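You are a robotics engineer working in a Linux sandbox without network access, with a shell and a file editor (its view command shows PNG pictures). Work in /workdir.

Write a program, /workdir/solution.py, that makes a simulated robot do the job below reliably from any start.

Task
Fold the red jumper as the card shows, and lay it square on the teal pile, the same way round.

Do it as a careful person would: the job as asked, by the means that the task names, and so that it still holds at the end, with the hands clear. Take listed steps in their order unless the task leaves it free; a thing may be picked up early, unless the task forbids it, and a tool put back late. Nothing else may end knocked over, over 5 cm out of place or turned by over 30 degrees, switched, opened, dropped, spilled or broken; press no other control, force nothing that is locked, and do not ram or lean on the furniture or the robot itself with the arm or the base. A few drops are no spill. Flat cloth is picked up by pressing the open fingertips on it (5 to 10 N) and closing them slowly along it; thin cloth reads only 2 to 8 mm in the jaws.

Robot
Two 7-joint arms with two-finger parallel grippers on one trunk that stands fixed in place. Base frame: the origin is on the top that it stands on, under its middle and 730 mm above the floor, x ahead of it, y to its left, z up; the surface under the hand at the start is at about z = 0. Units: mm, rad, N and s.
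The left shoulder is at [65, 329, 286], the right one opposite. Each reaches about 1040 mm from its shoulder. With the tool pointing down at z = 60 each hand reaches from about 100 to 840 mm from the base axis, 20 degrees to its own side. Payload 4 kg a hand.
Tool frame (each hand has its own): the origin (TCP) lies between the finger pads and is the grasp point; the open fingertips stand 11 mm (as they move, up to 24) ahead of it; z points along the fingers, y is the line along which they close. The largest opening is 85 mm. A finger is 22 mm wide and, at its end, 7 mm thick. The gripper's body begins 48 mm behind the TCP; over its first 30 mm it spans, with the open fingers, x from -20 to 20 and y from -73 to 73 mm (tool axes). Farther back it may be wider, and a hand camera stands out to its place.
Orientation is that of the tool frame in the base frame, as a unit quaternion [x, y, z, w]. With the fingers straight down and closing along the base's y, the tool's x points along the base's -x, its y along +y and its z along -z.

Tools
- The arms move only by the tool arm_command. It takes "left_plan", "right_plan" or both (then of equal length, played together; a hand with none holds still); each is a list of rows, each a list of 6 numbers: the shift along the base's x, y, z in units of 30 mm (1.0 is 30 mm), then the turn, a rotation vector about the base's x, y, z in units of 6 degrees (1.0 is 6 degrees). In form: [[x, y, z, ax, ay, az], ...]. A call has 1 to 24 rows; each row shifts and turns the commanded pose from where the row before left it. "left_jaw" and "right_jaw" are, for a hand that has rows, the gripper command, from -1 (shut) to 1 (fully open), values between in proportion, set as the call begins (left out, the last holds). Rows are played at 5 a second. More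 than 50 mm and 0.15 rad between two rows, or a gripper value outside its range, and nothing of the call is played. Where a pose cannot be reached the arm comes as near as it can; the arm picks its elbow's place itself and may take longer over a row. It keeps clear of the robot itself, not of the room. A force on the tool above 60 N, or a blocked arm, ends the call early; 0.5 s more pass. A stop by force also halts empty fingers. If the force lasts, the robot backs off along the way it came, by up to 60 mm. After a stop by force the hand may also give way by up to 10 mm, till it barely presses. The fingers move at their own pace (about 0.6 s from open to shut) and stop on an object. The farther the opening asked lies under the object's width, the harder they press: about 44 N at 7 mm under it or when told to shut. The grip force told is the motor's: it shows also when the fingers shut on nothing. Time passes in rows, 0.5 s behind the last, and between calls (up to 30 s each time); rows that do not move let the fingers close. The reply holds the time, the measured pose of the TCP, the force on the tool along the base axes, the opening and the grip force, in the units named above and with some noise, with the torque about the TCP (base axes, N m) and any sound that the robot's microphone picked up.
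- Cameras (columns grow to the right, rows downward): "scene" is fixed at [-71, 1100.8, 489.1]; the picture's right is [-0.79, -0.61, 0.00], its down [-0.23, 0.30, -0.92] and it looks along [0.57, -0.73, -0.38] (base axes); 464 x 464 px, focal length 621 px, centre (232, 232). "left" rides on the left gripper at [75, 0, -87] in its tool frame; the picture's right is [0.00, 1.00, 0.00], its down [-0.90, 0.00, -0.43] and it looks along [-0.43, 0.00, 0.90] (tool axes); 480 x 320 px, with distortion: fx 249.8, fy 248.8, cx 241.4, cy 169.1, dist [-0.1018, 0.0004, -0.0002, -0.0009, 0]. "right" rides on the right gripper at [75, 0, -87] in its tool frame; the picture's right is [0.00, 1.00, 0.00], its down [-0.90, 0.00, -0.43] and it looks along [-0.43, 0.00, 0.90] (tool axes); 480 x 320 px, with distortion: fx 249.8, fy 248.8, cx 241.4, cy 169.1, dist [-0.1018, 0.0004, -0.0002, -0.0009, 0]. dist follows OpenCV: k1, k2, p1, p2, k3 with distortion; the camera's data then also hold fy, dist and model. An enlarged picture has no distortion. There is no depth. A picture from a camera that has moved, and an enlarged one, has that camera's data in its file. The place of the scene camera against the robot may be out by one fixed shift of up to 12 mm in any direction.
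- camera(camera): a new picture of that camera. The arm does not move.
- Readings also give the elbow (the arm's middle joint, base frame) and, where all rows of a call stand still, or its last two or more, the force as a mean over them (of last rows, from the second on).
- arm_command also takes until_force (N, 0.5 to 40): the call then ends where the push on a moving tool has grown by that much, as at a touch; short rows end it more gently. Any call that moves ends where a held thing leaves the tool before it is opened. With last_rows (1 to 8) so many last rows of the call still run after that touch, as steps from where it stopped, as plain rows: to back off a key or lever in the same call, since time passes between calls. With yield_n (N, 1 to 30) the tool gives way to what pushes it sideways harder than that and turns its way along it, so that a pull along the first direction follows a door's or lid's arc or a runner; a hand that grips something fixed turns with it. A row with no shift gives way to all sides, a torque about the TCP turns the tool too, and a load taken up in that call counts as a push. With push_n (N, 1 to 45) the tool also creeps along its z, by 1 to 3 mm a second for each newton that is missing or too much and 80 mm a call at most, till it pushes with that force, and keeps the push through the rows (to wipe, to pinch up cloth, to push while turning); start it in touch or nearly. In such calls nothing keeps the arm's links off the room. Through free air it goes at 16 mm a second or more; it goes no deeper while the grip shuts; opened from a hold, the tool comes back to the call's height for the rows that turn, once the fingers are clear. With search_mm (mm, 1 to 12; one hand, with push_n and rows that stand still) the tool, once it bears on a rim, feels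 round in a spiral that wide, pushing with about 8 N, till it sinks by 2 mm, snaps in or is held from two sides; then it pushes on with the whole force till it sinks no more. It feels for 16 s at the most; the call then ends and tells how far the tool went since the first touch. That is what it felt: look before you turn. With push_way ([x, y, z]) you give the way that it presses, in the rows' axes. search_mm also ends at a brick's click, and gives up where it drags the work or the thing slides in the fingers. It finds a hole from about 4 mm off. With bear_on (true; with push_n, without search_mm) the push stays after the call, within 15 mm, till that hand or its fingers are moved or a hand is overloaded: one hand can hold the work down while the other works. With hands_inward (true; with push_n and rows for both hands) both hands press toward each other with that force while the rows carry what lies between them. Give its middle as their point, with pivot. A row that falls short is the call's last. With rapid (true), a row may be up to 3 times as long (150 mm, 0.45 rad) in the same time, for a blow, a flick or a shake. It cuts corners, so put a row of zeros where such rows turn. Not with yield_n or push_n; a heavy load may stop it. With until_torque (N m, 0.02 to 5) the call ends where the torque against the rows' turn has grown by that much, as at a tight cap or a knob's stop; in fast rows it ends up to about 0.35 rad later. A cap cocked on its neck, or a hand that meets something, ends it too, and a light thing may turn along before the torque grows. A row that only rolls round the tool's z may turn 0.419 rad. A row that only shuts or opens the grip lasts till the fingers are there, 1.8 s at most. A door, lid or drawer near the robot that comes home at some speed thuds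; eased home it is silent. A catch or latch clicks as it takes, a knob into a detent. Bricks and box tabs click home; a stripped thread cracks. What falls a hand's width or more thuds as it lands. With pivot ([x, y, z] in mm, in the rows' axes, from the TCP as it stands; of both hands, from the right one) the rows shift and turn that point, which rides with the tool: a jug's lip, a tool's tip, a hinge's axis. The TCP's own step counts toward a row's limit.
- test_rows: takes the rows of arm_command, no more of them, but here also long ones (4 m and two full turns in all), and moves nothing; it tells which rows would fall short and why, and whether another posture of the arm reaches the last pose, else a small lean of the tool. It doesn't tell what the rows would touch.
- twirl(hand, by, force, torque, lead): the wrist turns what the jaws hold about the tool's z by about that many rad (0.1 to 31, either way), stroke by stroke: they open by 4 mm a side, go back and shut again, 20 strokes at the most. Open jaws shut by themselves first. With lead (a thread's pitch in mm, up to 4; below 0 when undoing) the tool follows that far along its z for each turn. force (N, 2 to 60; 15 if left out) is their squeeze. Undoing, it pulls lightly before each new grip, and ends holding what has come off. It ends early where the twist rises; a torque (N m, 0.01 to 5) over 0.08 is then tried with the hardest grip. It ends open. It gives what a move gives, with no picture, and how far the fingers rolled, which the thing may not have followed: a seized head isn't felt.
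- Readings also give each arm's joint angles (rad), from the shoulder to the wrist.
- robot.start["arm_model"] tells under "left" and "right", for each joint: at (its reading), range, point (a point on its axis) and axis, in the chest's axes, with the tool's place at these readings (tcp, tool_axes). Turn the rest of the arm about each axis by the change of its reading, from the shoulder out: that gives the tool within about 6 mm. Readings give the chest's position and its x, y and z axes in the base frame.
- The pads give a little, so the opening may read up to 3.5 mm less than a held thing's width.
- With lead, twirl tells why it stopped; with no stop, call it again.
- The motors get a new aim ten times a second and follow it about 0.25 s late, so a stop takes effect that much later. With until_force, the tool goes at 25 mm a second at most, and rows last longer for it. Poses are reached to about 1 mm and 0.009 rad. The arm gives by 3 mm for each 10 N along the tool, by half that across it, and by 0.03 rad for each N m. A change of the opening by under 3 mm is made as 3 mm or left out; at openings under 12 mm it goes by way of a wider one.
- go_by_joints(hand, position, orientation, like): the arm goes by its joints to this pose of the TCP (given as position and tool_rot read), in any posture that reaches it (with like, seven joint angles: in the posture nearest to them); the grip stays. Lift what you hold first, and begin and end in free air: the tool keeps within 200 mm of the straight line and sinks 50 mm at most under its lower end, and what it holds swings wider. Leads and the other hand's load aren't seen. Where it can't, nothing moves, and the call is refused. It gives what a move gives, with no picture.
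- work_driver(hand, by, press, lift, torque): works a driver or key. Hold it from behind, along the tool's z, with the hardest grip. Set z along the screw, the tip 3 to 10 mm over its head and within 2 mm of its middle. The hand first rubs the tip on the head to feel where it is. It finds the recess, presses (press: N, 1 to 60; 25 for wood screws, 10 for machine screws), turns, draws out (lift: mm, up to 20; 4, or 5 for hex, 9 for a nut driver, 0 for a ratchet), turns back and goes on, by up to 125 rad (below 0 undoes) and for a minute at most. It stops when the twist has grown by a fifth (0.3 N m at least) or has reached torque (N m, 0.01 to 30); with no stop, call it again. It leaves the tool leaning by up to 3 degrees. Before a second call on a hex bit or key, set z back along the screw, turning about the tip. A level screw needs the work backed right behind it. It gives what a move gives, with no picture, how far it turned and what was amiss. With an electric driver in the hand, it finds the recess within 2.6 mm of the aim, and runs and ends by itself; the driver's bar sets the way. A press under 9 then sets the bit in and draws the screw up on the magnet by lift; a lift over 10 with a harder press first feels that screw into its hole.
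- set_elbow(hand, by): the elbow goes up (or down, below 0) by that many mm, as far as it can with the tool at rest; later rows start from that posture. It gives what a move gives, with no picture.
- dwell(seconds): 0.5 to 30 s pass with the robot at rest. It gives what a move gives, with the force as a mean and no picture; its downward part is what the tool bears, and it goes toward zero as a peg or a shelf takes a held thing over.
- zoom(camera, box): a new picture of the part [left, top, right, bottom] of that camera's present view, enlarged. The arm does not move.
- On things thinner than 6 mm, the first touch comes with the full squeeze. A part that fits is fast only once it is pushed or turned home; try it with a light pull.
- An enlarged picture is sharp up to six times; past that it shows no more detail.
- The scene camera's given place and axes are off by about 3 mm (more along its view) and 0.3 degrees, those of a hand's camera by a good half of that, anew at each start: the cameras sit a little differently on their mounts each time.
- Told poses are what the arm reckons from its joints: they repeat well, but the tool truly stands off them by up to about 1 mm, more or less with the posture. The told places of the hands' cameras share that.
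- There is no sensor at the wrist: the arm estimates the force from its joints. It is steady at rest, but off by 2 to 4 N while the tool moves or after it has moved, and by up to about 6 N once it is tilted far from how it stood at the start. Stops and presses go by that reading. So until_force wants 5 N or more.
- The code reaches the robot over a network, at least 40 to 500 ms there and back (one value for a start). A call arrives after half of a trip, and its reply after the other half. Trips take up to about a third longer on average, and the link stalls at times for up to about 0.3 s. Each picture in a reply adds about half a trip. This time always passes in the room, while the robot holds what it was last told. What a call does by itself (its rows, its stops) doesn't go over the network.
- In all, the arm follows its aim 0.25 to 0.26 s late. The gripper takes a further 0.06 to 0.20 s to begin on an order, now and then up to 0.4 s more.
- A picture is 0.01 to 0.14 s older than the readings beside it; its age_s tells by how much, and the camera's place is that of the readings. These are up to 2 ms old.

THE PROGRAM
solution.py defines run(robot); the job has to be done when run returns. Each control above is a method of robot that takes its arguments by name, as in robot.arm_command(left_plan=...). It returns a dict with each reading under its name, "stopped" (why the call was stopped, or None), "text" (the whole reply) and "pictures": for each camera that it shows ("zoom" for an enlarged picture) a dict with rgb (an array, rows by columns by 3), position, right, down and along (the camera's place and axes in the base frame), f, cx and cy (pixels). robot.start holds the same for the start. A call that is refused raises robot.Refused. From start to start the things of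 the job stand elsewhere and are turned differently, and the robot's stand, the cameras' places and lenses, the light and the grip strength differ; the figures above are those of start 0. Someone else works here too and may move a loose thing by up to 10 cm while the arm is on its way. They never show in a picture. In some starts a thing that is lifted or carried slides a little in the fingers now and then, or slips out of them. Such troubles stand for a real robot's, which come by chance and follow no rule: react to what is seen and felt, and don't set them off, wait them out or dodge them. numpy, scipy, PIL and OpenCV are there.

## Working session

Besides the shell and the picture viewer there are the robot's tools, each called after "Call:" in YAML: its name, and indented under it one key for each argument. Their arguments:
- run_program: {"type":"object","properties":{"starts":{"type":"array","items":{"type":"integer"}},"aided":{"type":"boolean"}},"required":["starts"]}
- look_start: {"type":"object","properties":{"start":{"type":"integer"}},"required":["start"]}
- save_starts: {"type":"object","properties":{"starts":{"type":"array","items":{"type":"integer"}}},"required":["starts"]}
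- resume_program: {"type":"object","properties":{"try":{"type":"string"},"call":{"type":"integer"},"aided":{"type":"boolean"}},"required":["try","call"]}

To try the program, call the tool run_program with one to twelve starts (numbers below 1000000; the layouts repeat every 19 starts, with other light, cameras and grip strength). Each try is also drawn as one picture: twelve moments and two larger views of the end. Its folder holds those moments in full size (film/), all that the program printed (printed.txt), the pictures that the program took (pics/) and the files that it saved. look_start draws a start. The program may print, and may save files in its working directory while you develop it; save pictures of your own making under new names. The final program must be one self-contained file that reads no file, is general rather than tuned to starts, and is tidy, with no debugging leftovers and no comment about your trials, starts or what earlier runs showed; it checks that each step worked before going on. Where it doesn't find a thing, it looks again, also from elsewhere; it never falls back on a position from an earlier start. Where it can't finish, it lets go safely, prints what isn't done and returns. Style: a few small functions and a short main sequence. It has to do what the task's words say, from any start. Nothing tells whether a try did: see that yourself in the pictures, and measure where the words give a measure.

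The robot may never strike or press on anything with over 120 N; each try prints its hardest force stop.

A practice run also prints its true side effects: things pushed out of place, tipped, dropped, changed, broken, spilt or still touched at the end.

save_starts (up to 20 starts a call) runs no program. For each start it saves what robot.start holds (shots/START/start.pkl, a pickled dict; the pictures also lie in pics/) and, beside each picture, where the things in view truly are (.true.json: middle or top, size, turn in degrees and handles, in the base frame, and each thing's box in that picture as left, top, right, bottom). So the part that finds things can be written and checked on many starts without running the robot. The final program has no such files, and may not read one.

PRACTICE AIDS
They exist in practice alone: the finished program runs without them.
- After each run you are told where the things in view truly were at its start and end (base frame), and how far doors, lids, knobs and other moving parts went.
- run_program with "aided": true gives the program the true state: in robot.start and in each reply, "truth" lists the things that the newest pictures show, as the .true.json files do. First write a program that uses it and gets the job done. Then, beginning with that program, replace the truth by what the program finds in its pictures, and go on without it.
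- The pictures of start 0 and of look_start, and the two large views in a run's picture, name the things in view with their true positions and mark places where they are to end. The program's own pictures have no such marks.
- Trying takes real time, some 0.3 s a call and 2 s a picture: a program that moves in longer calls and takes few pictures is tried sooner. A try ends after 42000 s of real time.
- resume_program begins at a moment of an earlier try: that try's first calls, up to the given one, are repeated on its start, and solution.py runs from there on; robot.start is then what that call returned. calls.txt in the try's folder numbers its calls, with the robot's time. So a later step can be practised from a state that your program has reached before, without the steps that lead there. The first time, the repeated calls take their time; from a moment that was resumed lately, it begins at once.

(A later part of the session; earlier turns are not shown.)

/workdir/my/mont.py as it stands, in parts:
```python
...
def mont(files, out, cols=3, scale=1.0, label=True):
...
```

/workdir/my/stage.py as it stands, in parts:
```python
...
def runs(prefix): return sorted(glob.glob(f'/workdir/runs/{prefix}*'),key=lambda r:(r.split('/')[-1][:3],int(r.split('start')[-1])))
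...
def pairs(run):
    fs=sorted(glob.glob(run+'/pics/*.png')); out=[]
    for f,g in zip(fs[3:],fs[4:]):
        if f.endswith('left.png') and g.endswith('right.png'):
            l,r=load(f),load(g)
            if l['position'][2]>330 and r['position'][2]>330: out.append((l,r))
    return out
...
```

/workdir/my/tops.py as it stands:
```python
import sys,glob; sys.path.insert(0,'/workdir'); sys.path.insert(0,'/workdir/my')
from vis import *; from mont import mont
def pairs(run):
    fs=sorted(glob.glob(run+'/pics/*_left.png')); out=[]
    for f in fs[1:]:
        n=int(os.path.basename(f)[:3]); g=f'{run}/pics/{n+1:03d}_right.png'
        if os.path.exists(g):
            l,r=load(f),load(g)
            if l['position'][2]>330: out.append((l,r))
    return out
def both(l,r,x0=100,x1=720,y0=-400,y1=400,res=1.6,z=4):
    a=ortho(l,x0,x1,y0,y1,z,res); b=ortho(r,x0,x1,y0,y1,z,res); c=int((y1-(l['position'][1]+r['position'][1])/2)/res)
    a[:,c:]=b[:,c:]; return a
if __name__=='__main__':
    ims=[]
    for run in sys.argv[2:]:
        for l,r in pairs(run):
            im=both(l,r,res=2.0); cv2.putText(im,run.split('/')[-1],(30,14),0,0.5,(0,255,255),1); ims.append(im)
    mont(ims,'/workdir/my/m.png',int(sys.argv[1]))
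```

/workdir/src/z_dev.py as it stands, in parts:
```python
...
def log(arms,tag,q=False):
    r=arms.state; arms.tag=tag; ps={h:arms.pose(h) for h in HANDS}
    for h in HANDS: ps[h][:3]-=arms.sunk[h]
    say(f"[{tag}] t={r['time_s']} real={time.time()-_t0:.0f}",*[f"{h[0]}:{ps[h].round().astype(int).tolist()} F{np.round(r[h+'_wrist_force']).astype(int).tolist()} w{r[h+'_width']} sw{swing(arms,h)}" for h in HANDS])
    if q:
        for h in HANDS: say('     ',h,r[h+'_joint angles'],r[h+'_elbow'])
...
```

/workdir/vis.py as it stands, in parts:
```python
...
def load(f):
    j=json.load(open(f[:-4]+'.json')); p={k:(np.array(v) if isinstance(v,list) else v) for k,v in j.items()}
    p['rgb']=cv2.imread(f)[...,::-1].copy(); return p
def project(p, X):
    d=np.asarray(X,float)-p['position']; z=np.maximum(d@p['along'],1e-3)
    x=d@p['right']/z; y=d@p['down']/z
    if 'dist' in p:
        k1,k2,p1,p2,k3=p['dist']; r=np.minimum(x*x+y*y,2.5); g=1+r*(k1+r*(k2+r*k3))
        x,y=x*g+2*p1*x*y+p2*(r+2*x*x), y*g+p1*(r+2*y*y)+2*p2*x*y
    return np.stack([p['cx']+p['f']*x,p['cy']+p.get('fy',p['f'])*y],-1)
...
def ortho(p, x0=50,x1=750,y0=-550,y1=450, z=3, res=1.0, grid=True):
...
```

View /workdir/my/m.png

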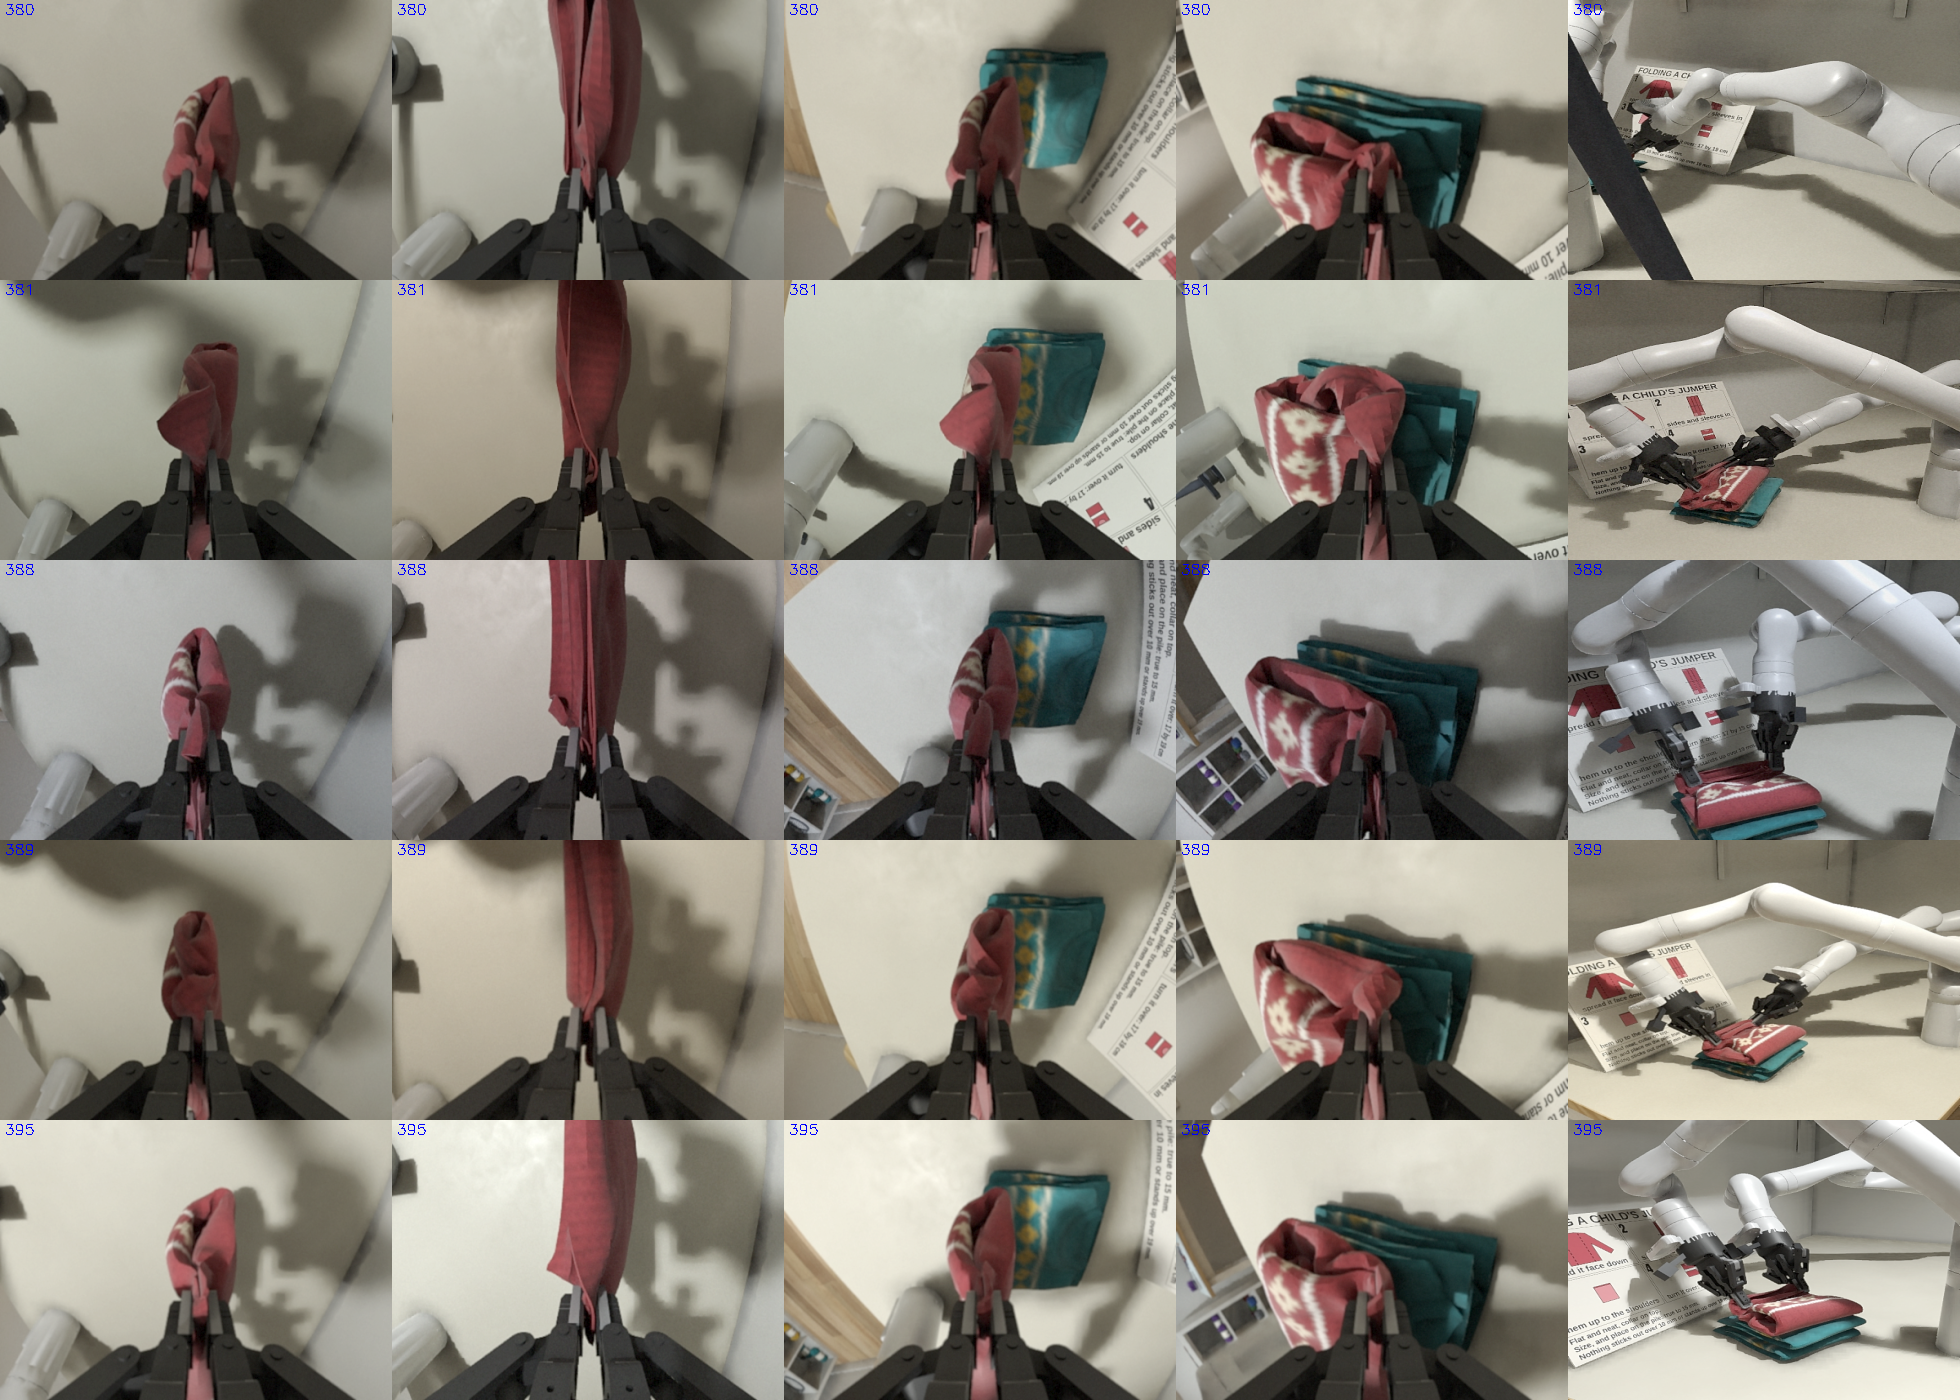

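```bash
cd /workdir && cat > my/sleeves.py <<'EOF'
import sys,glob,re; sys.path.insert(0,'/workdir'); sys.path.insert(0,'/workdir/my')
from tops import *
from stage import runs,pairs
ims=[]; only=sys.argv[3].split()
for run in runs(sys.argv[2]):
    s=run.split('start')[-1]
    if only and s not in only: continue
    ps=pairs(run); i=int(sys.argv[4])
    if i>=len(ps): continue
    l,r=ps[i]; y=round((l['position'][1]+r['position'][1])/2); x=round(l['position'][0])
    out=[]
    for p,(a,b) in ((l,(70,360)),(r,(-370,-110))):
        im=ortho(p,x-70,x+140,y+a,y+b,8,0.85,False); g=im[...,2].astype(np.float32); g=np.log(g+8); g=g-cv2.GaussianBlur(g,(0,0),25)*0.7; m=(im[...,2].astype(int)-im[...,1])>0.25*im[...,2]
        g=np.clip((g-np.median(g[m]))*330+150,0,255); out.append(np.where(m[...,None],g[...,None].repeat(3,2),[255,230,200]).astype(np.uint8))
    im=np.hstack(out); cv2.putText(im,s,(4,14),0,0.5,(0,0,255),1); ims.append(im)
mont(ims,'/workdir/my/m.png',int(sys.argv[1]))
EOF
python3 my/sleeves.py 3 020 "" 1
```

```text
(no output)
```

View /workdir/my/m.png

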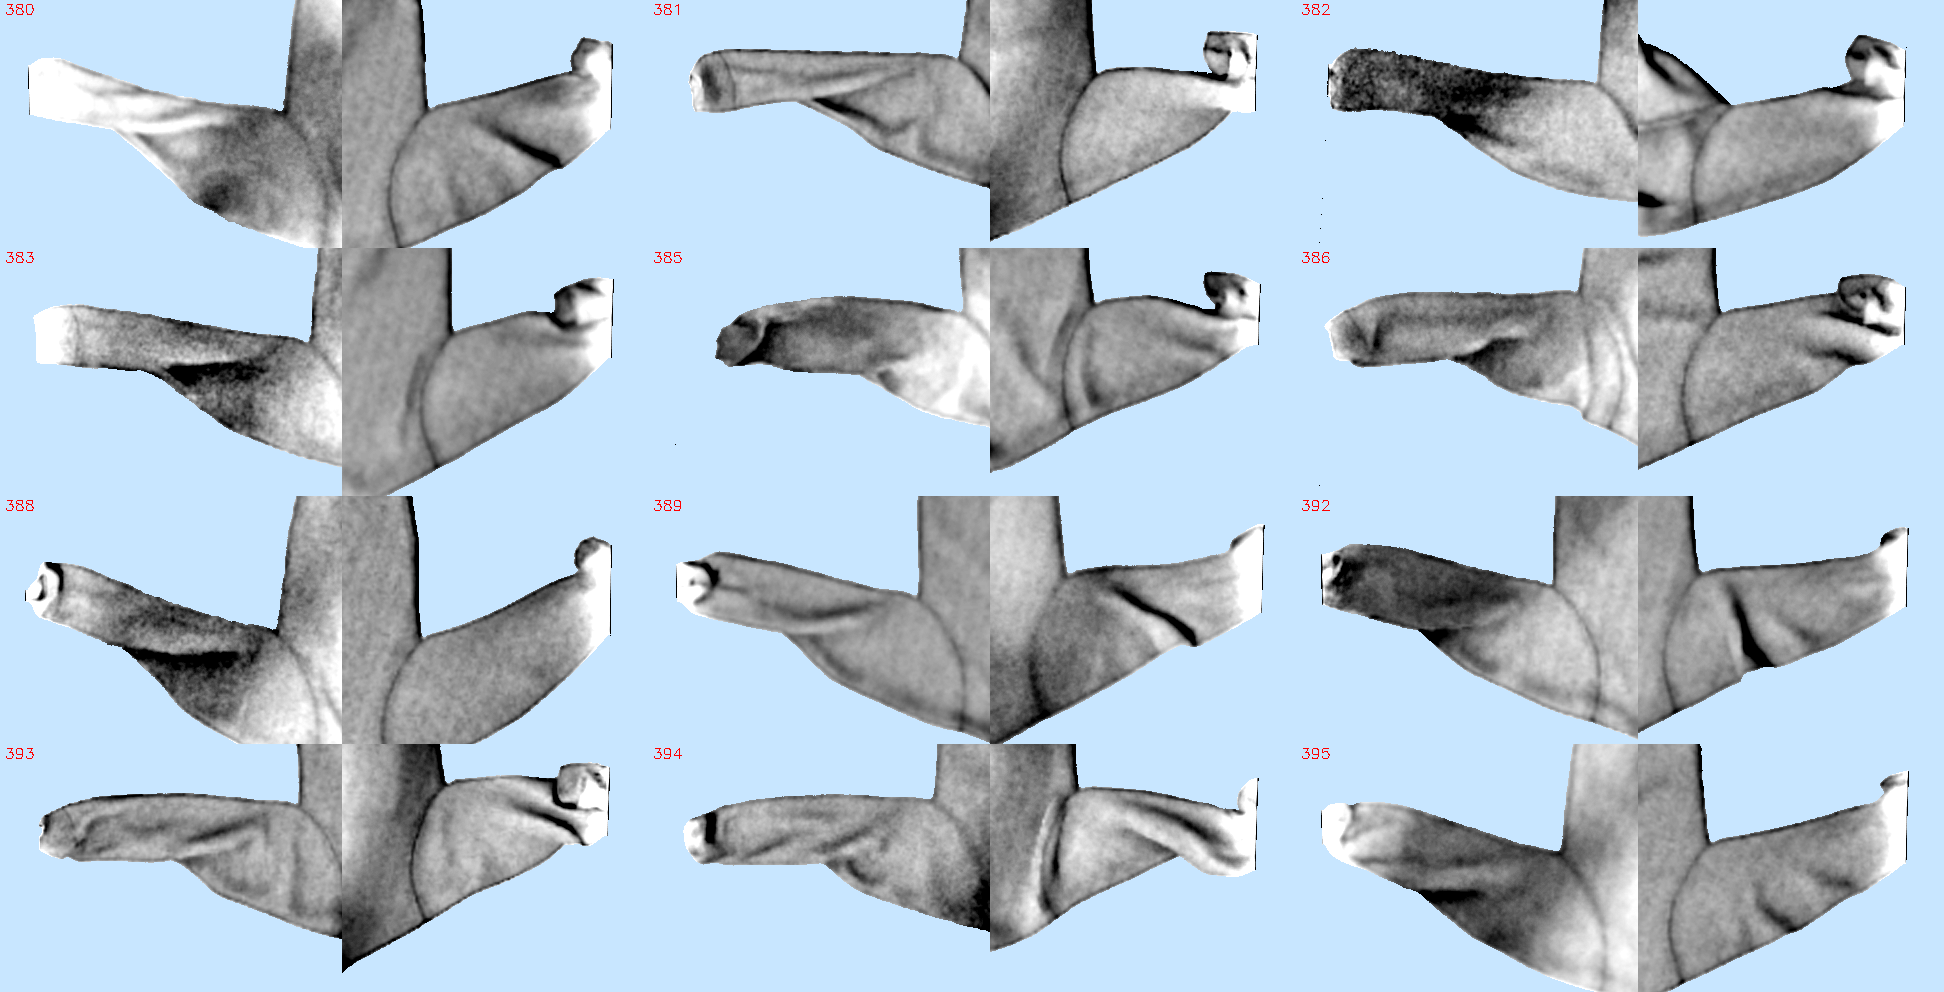

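```bash
cd /workdir && python3 - <<'EOF'
import cv2,glob,numpy as np,sys
sys.path.insert(0,'my'); from mont import mont
from vis import *
ims=[]
for s,c in ((395,(317,400,60)),(388,(332,463,60)),(389,(329,680,60))):
    f=sorted(glob.glob(f'runs/020_start{s}/pics/*scene.png'))[-1]; p=load(f); u,v=project(p,c).astype(int); r=int(p['f']*150/np.linalg.norm(p['position']-c))
    im=cv2.copyMakeBorder(cv2.imread(f),200,200,200,200,0)[v+200-r*2//3:v+200+r*2//3,u+200-r:u+200+r]; im=cv2.resize(im,(630,420),interpolation=cv2.INTER_CUBIC); ims.append((255*(im/255.)**0.65).astype(np.uint8))
for s in (395,388,389):
    f=sorted(glob.glob(f'runs/020_start{s}/pics/*left.png'))[-1]; im=cv2.imread(f)[90:250,130:370]; im=cv2.resize(im,(630,420),interpolation=cv2.INTER_CUBIC)[::-1,::-1]; ims.append((255*(im/255.)**0.65).astype(np.uint8))
mont(ims,'my/m.png',3)
EOF
cat shots/0/pics/000_scene.true.json | head -c 2500; ls my/*.png | head -30
```

```text
{"time_s": 0.0, "things": [{"name": "red jumper", "centre": [374.0, 121.0, 24.0], "corners": [[275.0, 64.0, 2.0], [449.0, 20.0, 2.0], [449.0, 167.0, 2.0], [330.0, 191.0, 13.0]], "top_z": 88.0, "own_corners": [[390.0, 217.0, 5.0], [460.0, 32.0, 3.0], [397.0, 78.0, 9.0], [319.0, 117.0, 3.0]], "lies_open": 0.2, "neck": [440.0, 143.0, 1.0], "box": [320, 212, 433, 277]}]}my/m.png
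my/m1.png
my/m2.png
my/scenes0.png
my/scenes1.png
```

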